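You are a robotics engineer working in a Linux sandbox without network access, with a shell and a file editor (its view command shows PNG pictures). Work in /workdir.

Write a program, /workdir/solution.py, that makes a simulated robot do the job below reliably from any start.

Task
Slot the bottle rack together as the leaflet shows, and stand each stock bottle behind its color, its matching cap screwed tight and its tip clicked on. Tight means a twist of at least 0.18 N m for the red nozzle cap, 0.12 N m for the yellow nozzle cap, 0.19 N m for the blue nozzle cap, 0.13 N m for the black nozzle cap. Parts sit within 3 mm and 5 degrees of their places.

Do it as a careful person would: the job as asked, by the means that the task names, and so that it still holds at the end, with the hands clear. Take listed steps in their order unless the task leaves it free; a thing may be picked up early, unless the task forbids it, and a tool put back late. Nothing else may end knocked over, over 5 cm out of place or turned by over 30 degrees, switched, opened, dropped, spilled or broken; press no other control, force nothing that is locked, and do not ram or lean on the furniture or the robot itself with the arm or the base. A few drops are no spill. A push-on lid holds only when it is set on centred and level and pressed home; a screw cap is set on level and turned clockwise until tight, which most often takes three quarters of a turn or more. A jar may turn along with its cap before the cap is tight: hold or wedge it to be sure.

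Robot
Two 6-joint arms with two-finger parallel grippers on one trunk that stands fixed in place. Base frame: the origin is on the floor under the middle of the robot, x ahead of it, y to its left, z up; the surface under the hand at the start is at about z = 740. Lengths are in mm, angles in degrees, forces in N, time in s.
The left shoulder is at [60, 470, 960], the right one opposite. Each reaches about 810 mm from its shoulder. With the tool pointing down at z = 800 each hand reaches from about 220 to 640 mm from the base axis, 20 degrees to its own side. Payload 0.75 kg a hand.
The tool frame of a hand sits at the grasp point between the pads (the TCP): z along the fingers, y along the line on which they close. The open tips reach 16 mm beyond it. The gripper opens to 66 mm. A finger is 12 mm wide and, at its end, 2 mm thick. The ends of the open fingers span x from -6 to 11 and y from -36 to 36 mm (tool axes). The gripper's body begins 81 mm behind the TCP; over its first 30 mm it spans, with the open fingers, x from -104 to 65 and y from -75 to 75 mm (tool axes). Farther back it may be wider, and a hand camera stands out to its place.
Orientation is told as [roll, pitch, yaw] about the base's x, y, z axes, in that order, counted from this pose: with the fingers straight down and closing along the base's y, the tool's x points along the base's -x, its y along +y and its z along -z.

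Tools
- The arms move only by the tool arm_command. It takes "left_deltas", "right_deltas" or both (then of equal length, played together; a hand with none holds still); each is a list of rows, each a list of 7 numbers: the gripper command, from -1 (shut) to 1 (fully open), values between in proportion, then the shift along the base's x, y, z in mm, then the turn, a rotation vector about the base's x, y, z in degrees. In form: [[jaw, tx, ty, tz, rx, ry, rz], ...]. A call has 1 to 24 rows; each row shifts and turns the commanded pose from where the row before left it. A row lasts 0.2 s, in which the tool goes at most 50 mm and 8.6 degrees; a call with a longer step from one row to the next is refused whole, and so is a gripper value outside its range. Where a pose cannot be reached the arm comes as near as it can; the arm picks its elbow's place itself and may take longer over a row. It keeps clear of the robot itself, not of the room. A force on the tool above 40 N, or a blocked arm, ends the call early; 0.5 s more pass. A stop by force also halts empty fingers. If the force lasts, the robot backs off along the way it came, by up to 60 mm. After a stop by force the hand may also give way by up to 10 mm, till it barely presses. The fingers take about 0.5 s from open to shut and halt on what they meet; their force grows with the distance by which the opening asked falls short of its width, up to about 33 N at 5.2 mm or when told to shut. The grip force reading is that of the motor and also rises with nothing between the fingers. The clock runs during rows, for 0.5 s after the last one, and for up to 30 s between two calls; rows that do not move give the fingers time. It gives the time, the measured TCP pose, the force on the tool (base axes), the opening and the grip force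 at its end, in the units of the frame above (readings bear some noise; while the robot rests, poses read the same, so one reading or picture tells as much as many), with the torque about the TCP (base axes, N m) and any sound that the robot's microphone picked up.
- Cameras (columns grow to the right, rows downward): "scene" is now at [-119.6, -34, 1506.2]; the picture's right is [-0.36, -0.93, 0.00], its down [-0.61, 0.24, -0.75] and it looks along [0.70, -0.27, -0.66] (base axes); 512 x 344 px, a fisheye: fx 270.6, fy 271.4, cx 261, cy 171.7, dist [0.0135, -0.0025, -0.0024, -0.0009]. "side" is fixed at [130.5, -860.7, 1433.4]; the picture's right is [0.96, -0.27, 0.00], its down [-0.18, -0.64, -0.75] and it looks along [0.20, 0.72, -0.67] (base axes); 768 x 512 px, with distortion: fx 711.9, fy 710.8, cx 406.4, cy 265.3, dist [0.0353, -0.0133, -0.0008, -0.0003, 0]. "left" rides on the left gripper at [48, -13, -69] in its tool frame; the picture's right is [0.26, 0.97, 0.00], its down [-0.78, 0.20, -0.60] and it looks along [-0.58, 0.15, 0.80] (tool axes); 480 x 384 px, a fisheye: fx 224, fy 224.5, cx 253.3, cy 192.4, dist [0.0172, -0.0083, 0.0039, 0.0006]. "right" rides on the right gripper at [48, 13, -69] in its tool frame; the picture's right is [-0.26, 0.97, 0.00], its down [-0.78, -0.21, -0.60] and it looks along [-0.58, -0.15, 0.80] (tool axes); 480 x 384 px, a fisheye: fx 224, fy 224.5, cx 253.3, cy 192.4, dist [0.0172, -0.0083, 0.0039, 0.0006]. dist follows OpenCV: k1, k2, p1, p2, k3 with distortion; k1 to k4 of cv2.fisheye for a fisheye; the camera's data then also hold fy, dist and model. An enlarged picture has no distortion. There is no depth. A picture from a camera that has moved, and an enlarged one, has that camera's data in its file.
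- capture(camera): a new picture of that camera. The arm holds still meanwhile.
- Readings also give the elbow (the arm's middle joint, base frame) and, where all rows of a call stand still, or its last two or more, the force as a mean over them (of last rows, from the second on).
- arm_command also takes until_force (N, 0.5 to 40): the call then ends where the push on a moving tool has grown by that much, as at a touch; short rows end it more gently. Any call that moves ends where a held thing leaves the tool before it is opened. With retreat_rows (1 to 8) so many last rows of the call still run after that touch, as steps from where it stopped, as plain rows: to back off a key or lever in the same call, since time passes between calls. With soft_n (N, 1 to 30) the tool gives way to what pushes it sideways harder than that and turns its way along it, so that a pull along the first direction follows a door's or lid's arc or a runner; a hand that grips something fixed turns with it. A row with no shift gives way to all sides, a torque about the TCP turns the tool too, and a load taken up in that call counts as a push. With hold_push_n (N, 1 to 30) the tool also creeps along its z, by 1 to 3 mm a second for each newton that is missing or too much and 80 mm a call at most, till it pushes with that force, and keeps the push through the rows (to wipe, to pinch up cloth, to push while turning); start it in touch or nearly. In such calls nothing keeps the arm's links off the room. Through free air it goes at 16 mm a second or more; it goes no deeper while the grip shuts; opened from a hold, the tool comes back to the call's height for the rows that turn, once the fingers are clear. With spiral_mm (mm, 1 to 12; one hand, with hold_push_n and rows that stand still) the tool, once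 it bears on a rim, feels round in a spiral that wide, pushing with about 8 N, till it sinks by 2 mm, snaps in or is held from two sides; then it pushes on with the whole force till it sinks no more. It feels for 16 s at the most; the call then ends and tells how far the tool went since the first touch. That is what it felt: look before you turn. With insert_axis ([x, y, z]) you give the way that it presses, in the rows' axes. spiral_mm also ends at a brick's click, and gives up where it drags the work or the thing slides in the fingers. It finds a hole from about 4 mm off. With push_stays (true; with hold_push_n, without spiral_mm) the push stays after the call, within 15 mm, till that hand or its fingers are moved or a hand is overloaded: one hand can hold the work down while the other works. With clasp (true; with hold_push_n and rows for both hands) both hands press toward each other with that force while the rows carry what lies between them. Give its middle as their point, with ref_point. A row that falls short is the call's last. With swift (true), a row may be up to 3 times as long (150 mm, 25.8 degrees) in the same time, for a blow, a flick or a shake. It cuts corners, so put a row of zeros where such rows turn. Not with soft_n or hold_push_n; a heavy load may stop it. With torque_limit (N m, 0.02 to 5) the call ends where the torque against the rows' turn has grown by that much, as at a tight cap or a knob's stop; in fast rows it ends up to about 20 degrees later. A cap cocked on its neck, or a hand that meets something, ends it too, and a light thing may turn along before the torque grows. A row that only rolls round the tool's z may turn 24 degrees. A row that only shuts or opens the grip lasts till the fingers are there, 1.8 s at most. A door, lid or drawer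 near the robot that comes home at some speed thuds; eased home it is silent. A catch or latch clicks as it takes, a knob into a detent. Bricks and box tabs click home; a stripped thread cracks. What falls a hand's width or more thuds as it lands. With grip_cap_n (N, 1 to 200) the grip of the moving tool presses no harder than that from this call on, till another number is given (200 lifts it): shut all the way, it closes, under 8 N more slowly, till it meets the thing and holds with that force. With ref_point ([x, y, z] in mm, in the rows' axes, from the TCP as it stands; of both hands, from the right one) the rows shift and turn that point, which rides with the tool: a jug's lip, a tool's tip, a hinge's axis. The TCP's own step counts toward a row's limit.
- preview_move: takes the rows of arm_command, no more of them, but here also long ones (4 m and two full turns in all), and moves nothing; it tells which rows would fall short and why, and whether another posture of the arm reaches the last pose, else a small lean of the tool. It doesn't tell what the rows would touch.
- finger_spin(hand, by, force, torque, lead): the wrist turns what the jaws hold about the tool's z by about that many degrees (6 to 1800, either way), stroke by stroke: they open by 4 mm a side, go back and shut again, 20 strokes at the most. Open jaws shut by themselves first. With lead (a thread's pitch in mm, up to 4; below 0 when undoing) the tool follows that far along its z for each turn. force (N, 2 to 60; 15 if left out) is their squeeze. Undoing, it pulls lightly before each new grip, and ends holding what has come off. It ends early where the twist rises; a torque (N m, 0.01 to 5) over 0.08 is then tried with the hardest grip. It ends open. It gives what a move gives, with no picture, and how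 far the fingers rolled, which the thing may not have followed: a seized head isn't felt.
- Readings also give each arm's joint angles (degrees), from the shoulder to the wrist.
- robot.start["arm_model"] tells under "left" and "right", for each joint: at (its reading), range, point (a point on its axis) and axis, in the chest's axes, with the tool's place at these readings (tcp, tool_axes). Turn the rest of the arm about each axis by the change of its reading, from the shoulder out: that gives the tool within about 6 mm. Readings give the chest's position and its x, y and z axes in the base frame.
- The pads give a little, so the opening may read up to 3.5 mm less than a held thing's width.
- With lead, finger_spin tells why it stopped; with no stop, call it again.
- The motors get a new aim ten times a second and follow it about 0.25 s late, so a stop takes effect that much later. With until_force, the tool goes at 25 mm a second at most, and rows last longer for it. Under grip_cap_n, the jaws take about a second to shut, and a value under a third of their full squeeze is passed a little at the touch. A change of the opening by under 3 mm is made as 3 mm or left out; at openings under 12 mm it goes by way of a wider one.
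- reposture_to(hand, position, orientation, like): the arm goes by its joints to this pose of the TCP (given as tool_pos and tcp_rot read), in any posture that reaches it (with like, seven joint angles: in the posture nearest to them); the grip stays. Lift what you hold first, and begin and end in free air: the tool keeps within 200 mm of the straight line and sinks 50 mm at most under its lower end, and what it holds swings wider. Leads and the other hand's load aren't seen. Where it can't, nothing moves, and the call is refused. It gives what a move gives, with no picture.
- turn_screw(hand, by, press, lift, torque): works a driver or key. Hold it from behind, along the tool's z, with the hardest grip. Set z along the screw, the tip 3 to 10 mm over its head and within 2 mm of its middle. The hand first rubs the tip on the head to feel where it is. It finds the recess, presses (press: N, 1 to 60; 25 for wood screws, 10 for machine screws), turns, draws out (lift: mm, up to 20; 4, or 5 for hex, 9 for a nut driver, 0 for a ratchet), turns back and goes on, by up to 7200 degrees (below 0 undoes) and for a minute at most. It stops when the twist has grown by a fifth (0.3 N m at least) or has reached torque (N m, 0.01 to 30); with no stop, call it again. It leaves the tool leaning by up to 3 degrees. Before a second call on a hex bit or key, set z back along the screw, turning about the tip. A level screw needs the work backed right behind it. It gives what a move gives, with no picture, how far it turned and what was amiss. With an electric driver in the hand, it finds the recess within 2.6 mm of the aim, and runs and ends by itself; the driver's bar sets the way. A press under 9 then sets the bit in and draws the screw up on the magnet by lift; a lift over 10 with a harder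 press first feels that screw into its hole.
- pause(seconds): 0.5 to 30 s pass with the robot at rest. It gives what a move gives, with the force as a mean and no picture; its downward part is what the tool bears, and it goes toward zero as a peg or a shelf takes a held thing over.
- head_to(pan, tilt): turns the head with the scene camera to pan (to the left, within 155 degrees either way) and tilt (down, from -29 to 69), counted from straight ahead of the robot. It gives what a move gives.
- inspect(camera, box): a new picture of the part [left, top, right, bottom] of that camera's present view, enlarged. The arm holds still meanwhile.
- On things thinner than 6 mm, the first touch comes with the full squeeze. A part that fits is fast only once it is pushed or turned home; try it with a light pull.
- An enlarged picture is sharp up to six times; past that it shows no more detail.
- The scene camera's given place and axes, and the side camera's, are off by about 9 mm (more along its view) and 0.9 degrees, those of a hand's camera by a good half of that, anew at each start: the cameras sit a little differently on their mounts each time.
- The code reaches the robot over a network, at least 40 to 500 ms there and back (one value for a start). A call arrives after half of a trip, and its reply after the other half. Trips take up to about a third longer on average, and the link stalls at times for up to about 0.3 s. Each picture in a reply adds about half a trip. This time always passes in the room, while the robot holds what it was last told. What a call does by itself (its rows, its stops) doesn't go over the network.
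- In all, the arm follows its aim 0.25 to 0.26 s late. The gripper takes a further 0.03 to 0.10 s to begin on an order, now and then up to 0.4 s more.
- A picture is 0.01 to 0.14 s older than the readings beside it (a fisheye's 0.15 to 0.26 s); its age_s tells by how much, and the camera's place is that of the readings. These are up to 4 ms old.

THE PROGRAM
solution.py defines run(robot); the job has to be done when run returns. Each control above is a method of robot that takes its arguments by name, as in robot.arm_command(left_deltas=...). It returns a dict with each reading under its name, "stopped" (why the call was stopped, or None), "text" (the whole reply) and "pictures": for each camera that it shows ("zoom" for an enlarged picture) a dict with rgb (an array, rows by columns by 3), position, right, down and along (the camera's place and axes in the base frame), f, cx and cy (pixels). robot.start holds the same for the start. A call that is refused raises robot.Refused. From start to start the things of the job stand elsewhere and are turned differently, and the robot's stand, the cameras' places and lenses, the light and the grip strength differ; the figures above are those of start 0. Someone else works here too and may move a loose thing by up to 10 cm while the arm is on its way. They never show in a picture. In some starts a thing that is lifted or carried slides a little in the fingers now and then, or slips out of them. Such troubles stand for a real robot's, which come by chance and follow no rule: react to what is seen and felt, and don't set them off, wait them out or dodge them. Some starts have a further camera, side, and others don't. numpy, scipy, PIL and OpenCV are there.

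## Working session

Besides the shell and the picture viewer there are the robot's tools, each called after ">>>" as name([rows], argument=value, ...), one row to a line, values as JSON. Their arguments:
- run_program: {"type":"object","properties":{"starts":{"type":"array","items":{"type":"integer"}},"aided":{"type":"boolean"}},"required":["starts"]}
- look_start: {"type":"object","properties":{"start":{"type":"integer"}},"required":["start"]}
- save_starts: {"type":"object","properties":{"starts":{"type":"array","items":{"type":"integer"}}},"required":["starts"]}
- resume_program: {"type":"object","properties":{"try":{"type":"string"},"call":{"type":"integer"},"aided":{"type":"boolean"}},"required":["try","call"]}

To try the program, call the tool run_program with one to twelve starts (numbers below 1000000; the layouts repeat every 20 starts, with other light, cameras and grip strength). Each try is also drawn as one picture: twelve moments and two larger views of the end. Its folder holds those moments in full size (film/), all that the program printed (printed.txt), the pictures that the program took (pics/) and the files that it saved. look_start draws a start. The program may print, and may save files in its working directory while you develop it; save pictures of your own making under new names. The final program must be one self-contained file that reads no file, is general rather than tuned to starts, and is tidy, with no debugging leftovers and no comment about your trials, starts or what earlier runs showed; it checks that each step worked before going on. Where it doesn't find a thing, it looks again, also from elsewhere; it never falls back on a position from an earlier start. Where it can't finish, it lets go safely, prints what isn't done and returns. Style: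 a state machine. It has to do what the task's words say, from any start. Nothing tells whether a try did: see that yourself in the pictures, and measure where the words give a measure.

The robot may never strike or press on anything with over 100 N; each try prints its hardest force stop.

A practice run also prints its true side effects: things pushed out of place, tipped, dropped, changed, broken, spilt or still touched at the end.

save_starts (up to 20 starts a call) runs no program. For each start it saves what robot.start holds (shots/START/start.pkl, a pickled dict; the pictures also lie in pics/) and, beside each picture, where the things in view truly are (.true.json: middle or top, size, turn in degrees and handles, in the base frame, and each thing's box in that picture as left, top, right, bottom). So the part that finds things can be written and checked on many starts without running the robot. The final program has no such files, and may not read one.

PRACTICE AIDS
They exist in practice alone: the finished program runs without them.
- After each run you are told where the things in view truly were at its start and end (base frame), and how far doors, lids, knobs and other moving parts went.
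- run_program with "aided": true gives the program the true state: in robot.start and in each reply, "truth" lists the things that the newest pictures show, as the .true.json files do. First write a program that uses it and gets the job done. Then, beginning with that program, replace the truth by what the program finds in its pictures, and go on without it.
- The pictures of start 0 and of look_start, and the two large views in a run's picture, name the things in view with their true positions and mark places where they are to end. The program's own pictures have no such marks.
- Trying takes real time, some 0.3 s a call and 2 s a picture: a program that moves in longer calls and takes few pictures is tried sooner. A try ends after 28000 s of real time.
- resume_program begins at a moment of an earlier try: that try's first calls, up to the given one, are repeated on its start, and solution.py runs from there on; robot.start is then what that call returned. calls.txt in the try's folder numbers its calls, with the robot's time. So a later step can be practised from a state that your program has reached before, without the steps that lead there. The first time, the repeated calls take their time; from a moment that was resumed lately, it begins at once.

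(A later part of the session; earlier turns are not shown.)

```bash
cd /workdir && wc -l src/*.py && cat tmp/s2.py && cat src/f_scene.py
```

```text
   164 src/a_geom.py
   251 src/b_shapes.py
   473 src/c_vision.py
   300 src/d_arm.py
   291 src/e_world.py
   166 src/f_scene.py
   310 src/g_plan.py
   556 src/h_skills.py
   320 src/i_job.py
  2831 total
__name__='x'
exec(open('/workdir/tmp/surv.py').read())
def note(*a):
    if 'bottle' in a[1]: print(*a)
ims=[]
for run in sys.argv[1:]:
    print(run); job,view=pano(run)
    bs=[Body(b.shape,b.T,np.ones(6)) for b in job.scene.bottles.values() if b.known]
    im=overlay(view,view.T,bs,k=2); uv=view.project(apply(inv(view.T),np.mean([b.T[:3,3] for b in bs],0)+UP*50))*2
    u,v=uv.astype(int); ims.append(im[max(v-200,0):v+200,max(u-250,0):u+250])
sheet(ims,'/workdir/tmp/o.png',2,1.2,sys.argv[1:])


HEAD_SPAN = (170, -560), (780, 760)
SHOULDERS, SHOULDER_RADIUS = vec(60, 470), 70.0
GRIP_SPREAD, SLID_SPREAD = vec(1.0, 0.3, 1.0, 0.5, 1.5, 0.5), vec(4, 0.4, 5, 1, 10, 1)
SEAT_SPREAD = {"divider": vec(0.5, 0.5, 3, 1.2, 1.2, 0.5), "rail": vec(0.5, 0.5, 3, 1, 1, 0.3),
               "bottle": vec(1.5, 1.5, 0.7, 0.7, 0.7, 0.1), "cap": vec(0.7, 0.7, 3, 3, 3, 0.1),
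               "tip": vec(0.5, 0.5, 3, 3, 3, 0.1)}
FAST_SPREAD = vec(0.4, 0.4, 0.6, 0.7, 0.7, 0.1)
# Below what agreement a thing may have slid in the fingers; the rail is seen too edgewise to tell.
SLIDE_SUSPECTED = {"rail": 0.0, "tip": 1.1}
Fit = collections.namedtuple("Fit", "camera bodies free slid")


def convincing(body):
    return body.seen >= 12 and body.agreement > 0.5


def refuted(body):
    return body.seen >= 25 and body.agreement < 0.3


def sagged(grip, shape):
    """The grip after the thing has slid down a little and swung its weight toward the fingers' line."""
    return nudged(grip, vec(0, 0, 5, 0, -np.clip(apply(grip, shape.middle)[0] - PAD[0], -7, 7), 0), PAD)


class Scene:
    """The parts of the job and the table that they stand on."""

    def __init__(self):
        self.base, self.rail = Thing("base", None, BASE), Thing("rail", None, RAIL)
        self.dividers = [Thing("divider", None, DIVIDER) for _ in STATIONS]
        self.bottles, self.caps, self.tips = ({colour: Thing(kind, colour, shapes[colour]) for colour in COLORS}
                                              for kind, shapes in (("bottle", BOTTLE), ("cap", CAP), ("tip", TIP)))
        self.things = [self.base, *self.dividers, self.rail,
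                       *self.bottles.values(), *self.caps.values(), *self.tips.values()]
        self.table = None

    @property
    def known(self):
        return [thing for thing in self.things if thing.known]

    def bodies(self, apart=()):
        """A body for each thing that can move by itself or is listed, with what it carries."""
        units = [thing for thing in self.known if thing.host is None or thing.kind == "bottle" or thing in apart]
        return {thing: Body(thing.parts(units), thing.T) for thing in units}

    def clearance(self, balls, without=()):
        """The least gap from the balls to the table, and that to everything else."""
        centres, radii = balls[:, :3], balls[:, 3]
        platform = box_gap((centres[:, ::2] - (PLATFORM_FRONT, PLATFORM_TOP))[None])
        shoulder = np.hypot(centres[:, 0] - SHOULDERS[0], np.abs(centres[:, 1]) - SHOULDERS[1]) - SHOULDER_RADIUS
        gap = (np.minimum.reduce([self.table.before_leaflet(centres), platform, shoulder]) - radii).min()
        for thing in self.known:
            if thing not in without:
                near = np.linalg.norm(centres - thing.middle, axis=1) - radii < thing.shape.radius + min(gap, 40)
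                if near.any():
                    gap = min(gap, (thing.shape.gap(apply(inv(thing.T), centres[near])) - radii[near]).min())
        return (centres[:, 2] - radii - self.table.floor(centres)).min(), gap

    def spot(self, view, camera, things, centres, reach, least, others=(), rests=slice(None)):
        """Looks in one view for things of one shape around the centres; those found come to rest there."""
        first = things[0]
        spots = spots_around(np.mean(centres, 0), np.ptp(centres, axis=0)[:2] / 2 + reach, first)
        if np.isscalar(reach):
            spots = spots[np.linalg.norm(spots[:, None] - np.array(centres)[:, :2], axis=2).min(1) < reach]
        spots = np.c_[spots, np.full(len(spots), TABLE_TOP if first.kind == "base" else MAT_TOP)]
        if self.table is not None and first.kind != "base":
            spots[:, 2] = self.table.floor(spots)
            spots = spots[self.table.before_leaflet(spots) > 0]
        for decoy in first.decoys:
            spots = spots[np.linalg.norm(spots[:, :2] - decoy[:2], axis=1) > 20]
        found = find(view, camera, first, spots, [*self.bodies().values(), *others], first.rests()[rests], len(things))
        note("spot", first.name, [(round(v, 2), T[:3, 3].round().tolist(), round(T[2, 2])) for v, T in found])  # dev
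        for thing, (verdict, T) in zip(things, found):
            if verdict > least - 0.15 * bool(thing.riders):
                turned = thing.riders and thing.resting[:3, 0] @ T[:3, 0] < 0
                thing.rest(T @ pose(R=rot_z(180)) if turned else T)
        return all(thing.known for thing in things)

    def look(self, arm, *targets, shift=2.5):
        """Measures the targets, what carries them and the thing in the hand, all as the hand sees them.
        Returns the fitted body of each."""
        view = arm.picture()
        expected, tool = arm.camera(view), arm.tool()
        chain = list(dict.fromkeys(thing for target in targets for thing in target.lineage))
        for thing in self.known:
            thing.calm()
        doubt = self.joint_doubt(chain, shift)

        def attempt(starts, wander=False, slide=False, sag=False):
            units = self.bodies(chain)
            free, joint = [units.pop(thing) for thing in chain], doubt
            for body, T in zip(free, starts):
                body.T, body.spread = T, np.ones(6)
            groups = [(range(len(chain)), covariance(footing_spread(8, 4)))] if wander else []
            if arm.held:
                grip = sagged(arm.first_grip, arm.held.shape) if sag else arm.first_grip
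                free.append(Body(arm.held.parts(), tool @ grip, np.ones(6), rides=True))
                lever = tool[:3, :3] @ (grip[:3, 3] - PAD)
                play = SLID_SPREAD if slide else GRIP_SPREAD * (1 + sag)
                joint = block_diag(doubt, covariance(play, tool[:3, :3], lever))
                groups += [([len(chain)], joint[-6:, -6:])] if slide else []
            nearby = [body for thing, body in units.items() if in_sight(view, expected, thing.T, thing.shape, 450)]
            bodies = free + nearby + [arm.fingers()]
            for group, spread in groups:
                pivot = bodies[group[0]].T[:3, 3]
                step, _ = search(view, expected, patches(view, expected, bodies, group), pivot, spread)
                for k in group:
                    bodies[k].T = nudged(bodies[k].T, step, pivot)
            camera, _ = refine([view], expected, bodies, joint, (10, 6, 4, 2.5))
            return Fit(camera, bodies, free, slide or sag)

        def merit(fit):
            return matched(fit.free) + 60 * snugness(view, fit.camera, fit.bodies, 0)

        lookalikes = [[T] for T in chain[0].lookalikes()] if len(chain) == 1 else []
        starts = [[thing.T for thing in chain]] + lookalikes
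        best = max(map(attempt, starts), key=merit) if lookalikes else attempt(starts[0])
        fits = [best]  # dev
        if any(body.agreement < 0.7 for body in best.free[:len(chain)]):
            wider = [attempt(start, wander=True) for start in starts]
            fits += wider  # dev
            best = max([best] + wider, key=lambda fit: matched(fit.free) + 8 * (fit is best))
        if arm.held and best.free[-1].agreement < SLIDE_SUSPECTED.get(arm.held.kind, 0.9):
            start = [expected @ inv(best.camera) @ body.T for body in best.free[:len(chain)]]
            slid = max(attempt(start, slide=True), attempt(start, sag=True), key=lambda fit: matched(fit.free[-1:]))
            fits += [slid]  # dev
            gain, agreement = matched(slid.free[-1:]) - matched(best.free[-1:]), slid.free[-1].agreement
            if agreement > best.free[-1].agreement + 0.06 and gain > (0 if agreement > 0.8 else 5):
                best = slid
        seen(self, arm, view, best, expected, chain, fits)  # dev
        found = dict(zip(chain + [arm.held], best.free))
        for thing in chain:
            if any(convincing(found[other]) for other in chain if thing in other.lineage):
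                thing.put(expected @ inv(best.camera) @ found[thing].T)
        if arm.held and convincing(found[arm.held]):
            arm.grip = arm.eye() @ inv(best.camera) @ found[arm.held].T
            arm.first_grip = arm.grip if best.slid else arm.first_grip
        compare(self, arm, chain)  # dev
        return found

    @staticmethod
    def joint_doubt(chain, shift):
        """The covariance of the camera and of things that move along with what carries them."""
        def spread(thing):
            if thing.host is None:
                return footing_spread(shift, shift / 2)
            return FAST_SPREAD if thing.fast and thing.kind != "bottle" else SEAT_SPREAD[thing.kind]

        spreads, links = [covariance(spread(thing)) for thing in chain], np.eye(6 * len(chain))
        for (i, thing), (j, host) in itertools.product(enumerate(chain), repeat=2):
            if host in thing.lineage[:-1]:
                links[6 * i:6 * i + 6, 6 * j:6 * j + 6] = np.eye(6)
                lever = thing.T[:3, 3] - host.T[:3, 3]
                links[6 * i:6 * i + 3, 6 * j + 3:6 * j + 6] = np.radians(np.cross(np.eye(3), lever)).T
        return block_diag(2 * CAMERA_SLACK, links @ block_diag(*spreads) @ links.T) if chain else 2 * CAMERA_SLACK

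    def confirm(self, arm, target, shift=2.5):
        """Measures the target, or at least what carries it; raises Lost where the picture tells otherwise."""
        found = self.look(arm, target, shift=shift)
        for thing in target.lineage:
            above = [found[other] for other in target.lineage if thing in other.lineage]
            if not any(map(convincing, above)) and (thing.host is None or refuted(found[thing])):
                raise Lost(thing)
```

```bash
cd /workdir && cat src/i_job.py
```

```text
# ---------------------------------------------------------------- the job

State = enum.Enum("State", "SURVEY CHOOSE FIND EXAMINE SHIFT_RACK TAKE FIT PUT_ASIDE SCREW CHECK INSPECT CENTRE "
                           "RECOVER FINISH DONE")
Step = collections.namedtuple("Step", "title parts host seat")
MOST_TRIES, MOST_TROUBLES = 8, 40


class Job:
    """The state machine. Each state is a method that returns the next state."""

    def __init__(self, robot):
        self.link, self.scene = Link(robot), Scene()
        self.hands, self.head = Hands(self.link, self.scene), Head(self.link)
        self.planner = self.hands.planner
        self.step = self.part = self.arm = self.trouble = None
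        self.doubtful, self.passed, self.places = {self.scene.rail, *self.scene.tips.values()}, set(), []
        self.tries, self.troubles, self.fittings, self.overshoot = collections.Counter(), 0, 0, np.zeros(3)

    def run(self, state=State.SURVEY):
        while state is not State.DONE:
            checkpoint(self, state)  # dev
            try:
                state = getattr(self, state.name.lower())()
            except Trouble as trouble:
                print(f"Trouble: {trouble}")
                self.trouble, self.troubles = trouble, self.troubles + 1
                if state is State.FINISH:
                    state = State.DONE
                else:
                    state = State.RECOVER if self.troubles < MOST_TROUBLES else State.FINISH

    def may_try(self, what, most=MOST_TRIES):
        self.tries[what] += 1
        return self.tries[what] <= most

    def open_steps(self):
        """What is still to do, in the leaflet's order; the cells far from the right arm come first."""
        scene, base, shoulder = self.scene, self.scene.base, self.hands.right.chain.shoulder
        colours = sorted(COLORS, key=lambda c: base.known and -math.dist(apply(base.T, (CELLS[c], 0, 0)), shoulder))
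        taken = [thing.seat[0, 3] for thing in scene.dividers if thing.fast]
        spare = [thing for thing in scene.dividers if not thing.fast]
        steps = [Step(f"slot in divider {k}", spare, base, pose((x, 0, GROOVE_FLOOR), rot_z(90)))
                 for k, x in enumerate(STATIONS, 1) if x not in taken]
        if not scene.rail.fast:
            steps.append(Step("slot in the rail", [scene.rail], base, pose((0, -HALF_SPAN, FLOOR_TOP))))
        steps += [Step(f"stand the {c} bottle in the rack", [scene.bottles[c]], base, pose((CELLS[c], 0, FLOOR_TOP)))
                  for c in colours if not scene.bottles[c].fast]
        steps += [Step(f"set the {c} cap on", [scene.caps[c]], scene.bottles[c], pose((0, 0, LOOSE_CAP)))
                  for c in colours if scene.caps[c].host is None]
        steps += [Step(f"screw the {c} cap tight", [scene.caps[c]], scene.bottles[c], pose((0, 0, TIGHT_CAP)))
                  for c in colours if not scene.caps[c].fast]
        return steps + [Step(f"click the {c} tip on", [scene.tips[c]], scene.caps[c], pose((0, 0, TIP_SEAT)))
                        for c in colours if not scene.tips[c].fast]

    def survey(self):
        """Finds the parts from the head, and calibrates head and arms against them."""
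        scene, head = self.scene, self.head
        for arm in self.hands.arms:
            arm.repost(self.hands.parking(arm))
        view = head.panorama(*HEAD_SPAN)
        for thing in 2 * [scene.base, scene.rail, *scene.bottles.values()]:
            if not thing.known:
                scene.spot(view, view.T, [thing], HEAD_SPAN, (0, 0), 0.5 if thing.round else 0.35, rests=slice(1))
        if not scene.base.known:
            raise Trouble("the rack's base is not to be seen")
        scene.table = Table(view, view.T, scene.known)
        scene.spot(view, view.T, scene.dividers, *self.region([scene.rail], 300), 0.4, rests=slice(1))
        scene.table = Table(view, view.T, scene.known)
        for cap in scene.caps.values():
            scene.spot(view, view.T, [cap], *self.region(scene.bottles.values(), 280), 0.5, rests=slice(1))
        marks = scene.known
        survey = Survey([head, *self.hands.arms], marks)
        survey.absorb(head, view, marks)
        for arm, near in ((self.hands.right, scene.caps.values()), (self.hands.left, scene.dividers)):
            self.calibrate(survey, arm, marks, [thing for thing in near if thing.known] or [scene.base])
        for thing in marks:
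            thing.rest(thing.own)
        scene.table = Table(view, head.camera(view), marks)
        for tip in scene.tips.values():
            scene.spot(view, head.camera(view), [tip], *self.region(scene.caps.values(), 170), 0.48)
        self.tries["surveyed"] = 1
        return State.CHOOSE

    @staticmethod
    def region(things, reach):
        centres = [thing.middle for thing in things if thing.known]
        return (centres, reach) if centres else (HEAD_SPAN, (0, 0))

    def calibrate(self, survey, arm, marks, near):
        """Shows the arm's camera the things from several sides."""
        seated, good = False, 0
        sides = [(0, 0, 0), (-110, 0, 0), (0, 25, 60), (0, 25, -60), (100, 0, 0)]
        views = [(near, side) for side in sides] + [([self.scene.base], side) for side in sides]
        for k, (things, side) in enumerate(views):
            T = self.planner.vantage(arm, np.mean([thing.middle for thing in things], 0), 130, *side)
            if T is None or (good >= 6 and k > len(sides)):
                continue
            self.hands.travel(arm, T)
            view = arm.picture()
            seated = seated or survey.seat_camera(arm, view)
            good += bool(survey.absorb(arm, view, marks, 380))
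            note("calibrate", arm.name, k, seated, good, arm.error.round(1), np.sqrt(np.diag(survey.P))[survey.blocks[arm]][:6].round(2))  # dev
        if good < 3:
            raise Trouble(f"the {arm.name} hand's camera could not be calibrated")

    def choose(self):
        """Picks the next step and the part for it. No hand works while a tall thing's place is unknown."""
        scene, steps = self.scene, self.open_steps()
        for self.part in (scene.base, *scene.bottles.values()):
            if not self.part.known:
                return State.FIND
        if not steps:
            return State.INSPECT
        self.step = steps[0]
        misplaced = not scene.base.riders and self.rack_cost() > self.planner.rack_places()[0][0] + 15
        if misplaced and self.may_try("shift", 4):
            return State.SHIFT_RACK
        place = apply(self.step.host.T, self.step.seat[:3, 3])
        self.step.parts.sort(key=lambda part: math.dist(part.middle, place) + 500 * (not part.stands)
                             if part.known else math.inf)
        self.part = self.step.parts[0]
        if not self.part.known:
            return State.FIND
        if self.part in self.doubtful:
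            return State.EXAMINE
        if not self.may_try(self.step.title):
            return State.FINISH
        return State.SCREW if self.part.host is self.step.host and self.part.kind == "cap" else State.TAKE

    def find(self):
        """Looks for the missing part near where it was, then from the head, then all over the table."""
        part, scene = self.part, self.scene
        if not self.may_try(f"find the {part.name}", 14):
            print(f"The {part.name} is nowhere to be found.")
            return State.FINISH
        kin = [thing.middle for thing in scene.known if thing.kind == part.kind and thing.host is None]
        likely = part.last_seen if part.last_seen is not None else np.mean(kin or [TABLE_MIDDLE], 0)
        grid = [vec(x, y, MAT_TOP) for y in (-330, -130, 70, 270, 470) for x in (290, 480)]
        grid.sort(key=lambda at: math.dist(at, likely))
        if not self.search_around(vec(*likely[:2], MAT_TOP), (0, 90, -90)):
            for arm in self.hands.arms:
                self.hands.park(arm)
            view = self.head.panorama(*HEAD_SPAN)
            from_head = scene.spot(view, self.head.camera(view), [part], HEAD_SPAN, (0, 0), 0.42)
            if not from_head and not any(self.search_around(at, (0,)) for at in grid):
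                part.decoys.clear()
                self.tries[f"find the {part.name}"] += 4
                return State.FIND
        return State.EXAMINE

    def search_around(self, centre, spins):
        for arm in self.hands.look_down_on(centre, 190, spins):
            view = arm.picture()
            if self.scene.spot(view, arm.camera(view), [self.part], [centre], 190, 0.45, [arm.fingers()]):
                return True
        return False

    def examine(self):
        self.hands.examine(self.part)
        self.doubtful.discard(self.part)
        return State.CHOOSE

    def rack_cost(self):
        T = self.scene.base.T
        return float(self.planner.rack_costs(T[0, 3:], T[1, 3:], vec(heading(T[:3, 0])))[0])

    def shift_rack(self):
        """Moves the base to where both arms can work on it."""
        base, options = self.scene.base, []
        for cost, goal in self.planner.rack_places():
            if options and cost > min(option[0] for option in options):
                break
            way = self.planner.sweep(base.T, goal)
            plan = way and self.planner.grasp(base, [goal], way)
            if plan:
                turning = abs(wrap(heading(goal[:3, 0]) - heading(base.T[:3, 0])))
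                options.append((cost + 0.3 * plan.cost + 0.06 * turning, plan, way))
        if options:
            _, plan, way = min(options, key=lambda option: option[0])
            self.arm, self.part = plan.arm, base
            note("rack", plan.arm.name, plan.goal[:3, 3], heading(plan.goal[:3, 0]), plan.cost, min(o[0] for o in options), self.rack_cost())  # dev
            if self.hands.take(base, plan):
                self.hands.carry_base(plan.arm, way)
        return State.CHOOSE

    def take(self):
        """Takes a part that can go straight to its place, or else one that has to be turned or passed on first."""
        goal = self.step.host.T @ self.step.seat
        parts = [part for part in self.step.parts if part.known]
        for rest, self.part in itertools.product([None] + self.part.rests()[:1 + self.part.round], parts):
            for self.places in [[]] if rest is None else filter(None, self.planner.stopovers(self.part, rest, goal)):
                plan = self.planner.grasp(self.part, self.places or [goal])
                if plan:
                    self.arm, self.fittings = plan.arm, 0
                    note("plan", self.part.name, len(self.places), plan.arm.name, round(plan.cost, 1), plan.width, plan.arm.solve(self.part.T @ plan.spin @ inv(plan.grip)).round(), plan.arm.solve(plan.goal @ inv(plan.grip)).round(), round(angle_between(plan.grip[:3, 2], -UP)))  # dev
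                    if not self.hands.take(self.part, plan):
                        return State.CHOOSE
                    return State.PUT_ASIDE if self.places else State.FIT
        raise Lost(parts[0], "can't be taken as it lies")

    def fit(self):
        hands, arm, (_, _, host, seat) = self.hands, self.arm, self.step
        self.fittings += 1
        if self.part.kind == "bottle":
            hands.stand_in(arm, seat)
        elif self.part.kind == "cap":
            hands.set_on(arm, host, seat)
        elif self.part.kind == "tip":
            hands.click_on(arm, host, seat)
        elif self.part.kind == "rail":
            hands.slot_rail(arm, seat)
        else:
            hands.slot_divider(arm, seat)
        return State.CHECK

    def put_aside(self):
        self.doubtful |= {self.arm.held} & {self.scene.rail}
        self.hands.put_aside(self.arm, self.places)
        return State.CHOOSE

    def screw(self):
        self.arm = self.hands.left
        screwing = Screwing(self.hands, self.part)
        screwing.take_places()
        if screwing.in_cell:
            screwing.tighten_in_cell(screwing.run_down())
            return State.CHECK
        screwing.tighten_aloft(screwing.run_down())
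        self.part.fasten(self.step.seat)
        self.step, self.part, self.fittings = self.open_steps()[0], screwing.bottle, 0
        return State.FIT

    def check(self):
        """Looks whether the part just left sits in its place. A click or a tight thread tells more than a picture."""
        part, seat = self.part, self.step.seat
        if not self.hands.review(part, self.arm):
            raise Lost(part)
        felt = part.kind == "tip" or seat[2, 3] == TIGHT_CAP
        if not part.round and not self.sits(part, seat):
            part.seat = shifted(seat, (part.seat - seat)[:3, 3] * UP)
            self.hands.measure_height(part)
        if not (self.sits(part, seat) or felt):
            part.rest(part.T)
            raise Trouble(f"the {part.name} does not sit in its place")
        if felt or part.kind != "cap":
            part.fasten(seat)
        else:
            part.seat = seat
        return State.CHOOSE

    @staticmethod
    def sits(part, seat):
        miss, tilt = part.seat[:3, 3] - seat[:3, 3], angle_between(part.seat[:3, 2], UP)
        note("check", part.name, miss.round(1), round(tilt, 1))  # dev
        return np.abs(miss).max() < (4.0 if part.round else 2.5) and tilt < (8 if part.round else 3)

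    def inspect(self):
        """Looks each finished bottle over once more."""
        self.arm = self.hands.left
        self.hands.park(self.hands.right)
        for colour in [colour for colour in COLORS if colour not in self.passed]:
            self.part = self.scene.caps[colour]
            capping = Capping(self.hands, self.part)
            capping.arrive()
            if not self.hands.review(self.scene.tips[colour], self.arm):
                raise Lost(self.scene.tips[colour])
            note("inspect", colour, (capping.astray @ self.scene.base.T[:3, :3]).round(1))  # dev
            audit(self, colour)  # dev
            if np.linalg.norm(capping.astray) > 1.7 and self.may_try(f"centre {colour}", 4):
                return State.CENTRE
            self.passed.add(colour)
        return State.FINISH

    def centre(self):
        capping = Capping(self.hands, self.part)
        capping.centre(self.overshoot)
        self.overshoot = self.overshoot + 0.5 * capping.astray
        return State.INSPECT

    def recover(self):
        """Gets the hands clear and the picture of things right after a trouble."""
        if not self.tries["surveyed"]:
            return State.SURVEY if self.may_try("survey", 2) else State.FINISH
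        for arm in reversed(self.hands.arms):
            if arm.held and not arm.grips:
                print(f"The {arm.held.name} has slipped from the fingers.")
                arm.held.last_seen, arm.held = arm.load[:3, 3], None
            if arm.tool()[2, 3] < 1000:
                self.hands.withdraw(arm)
                with contextlib.suppress(Trouble):
                    arm.repost(arm.tool(), arm.q)
        lost = self.trouble.thing if isinstance(self.trouble, Lost) else None
        if self.arm and self.arm.held:
            if not self.may_try(self.step.title):
                return State.FINISH
            hopeful = self.fittings in (1, 2) and not isinstance(self.trouble, (Lost, Awkward))
            return State.FIT if hopeful and self.part is not self.scene.base else State.PUT_ASIDE
        if lost and lost.known and (lost.host is None or not self.hands.review(lost)):
            lost.forget()
        return State.CHOOSE

    def finish(self):
        """Tells what is left undone, puts down what is still held and takes the hands away."""
        steps = self.open_steps()
        print("Not done: " + "; ".join(step.title for step in steps) if steps else "The rack is together and filled.")
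        if self.tries["surveyed"]:
            for arm in self.hands.arms:
                if arm.held:
                    self.hands.put_aside(arm)
            for arm in reversed(self.hands.arms):
                self.hands.park(arm)
        return State.DONE


def run(robot):
    return develop(robot)  # dev
    Job(robot).run()
```

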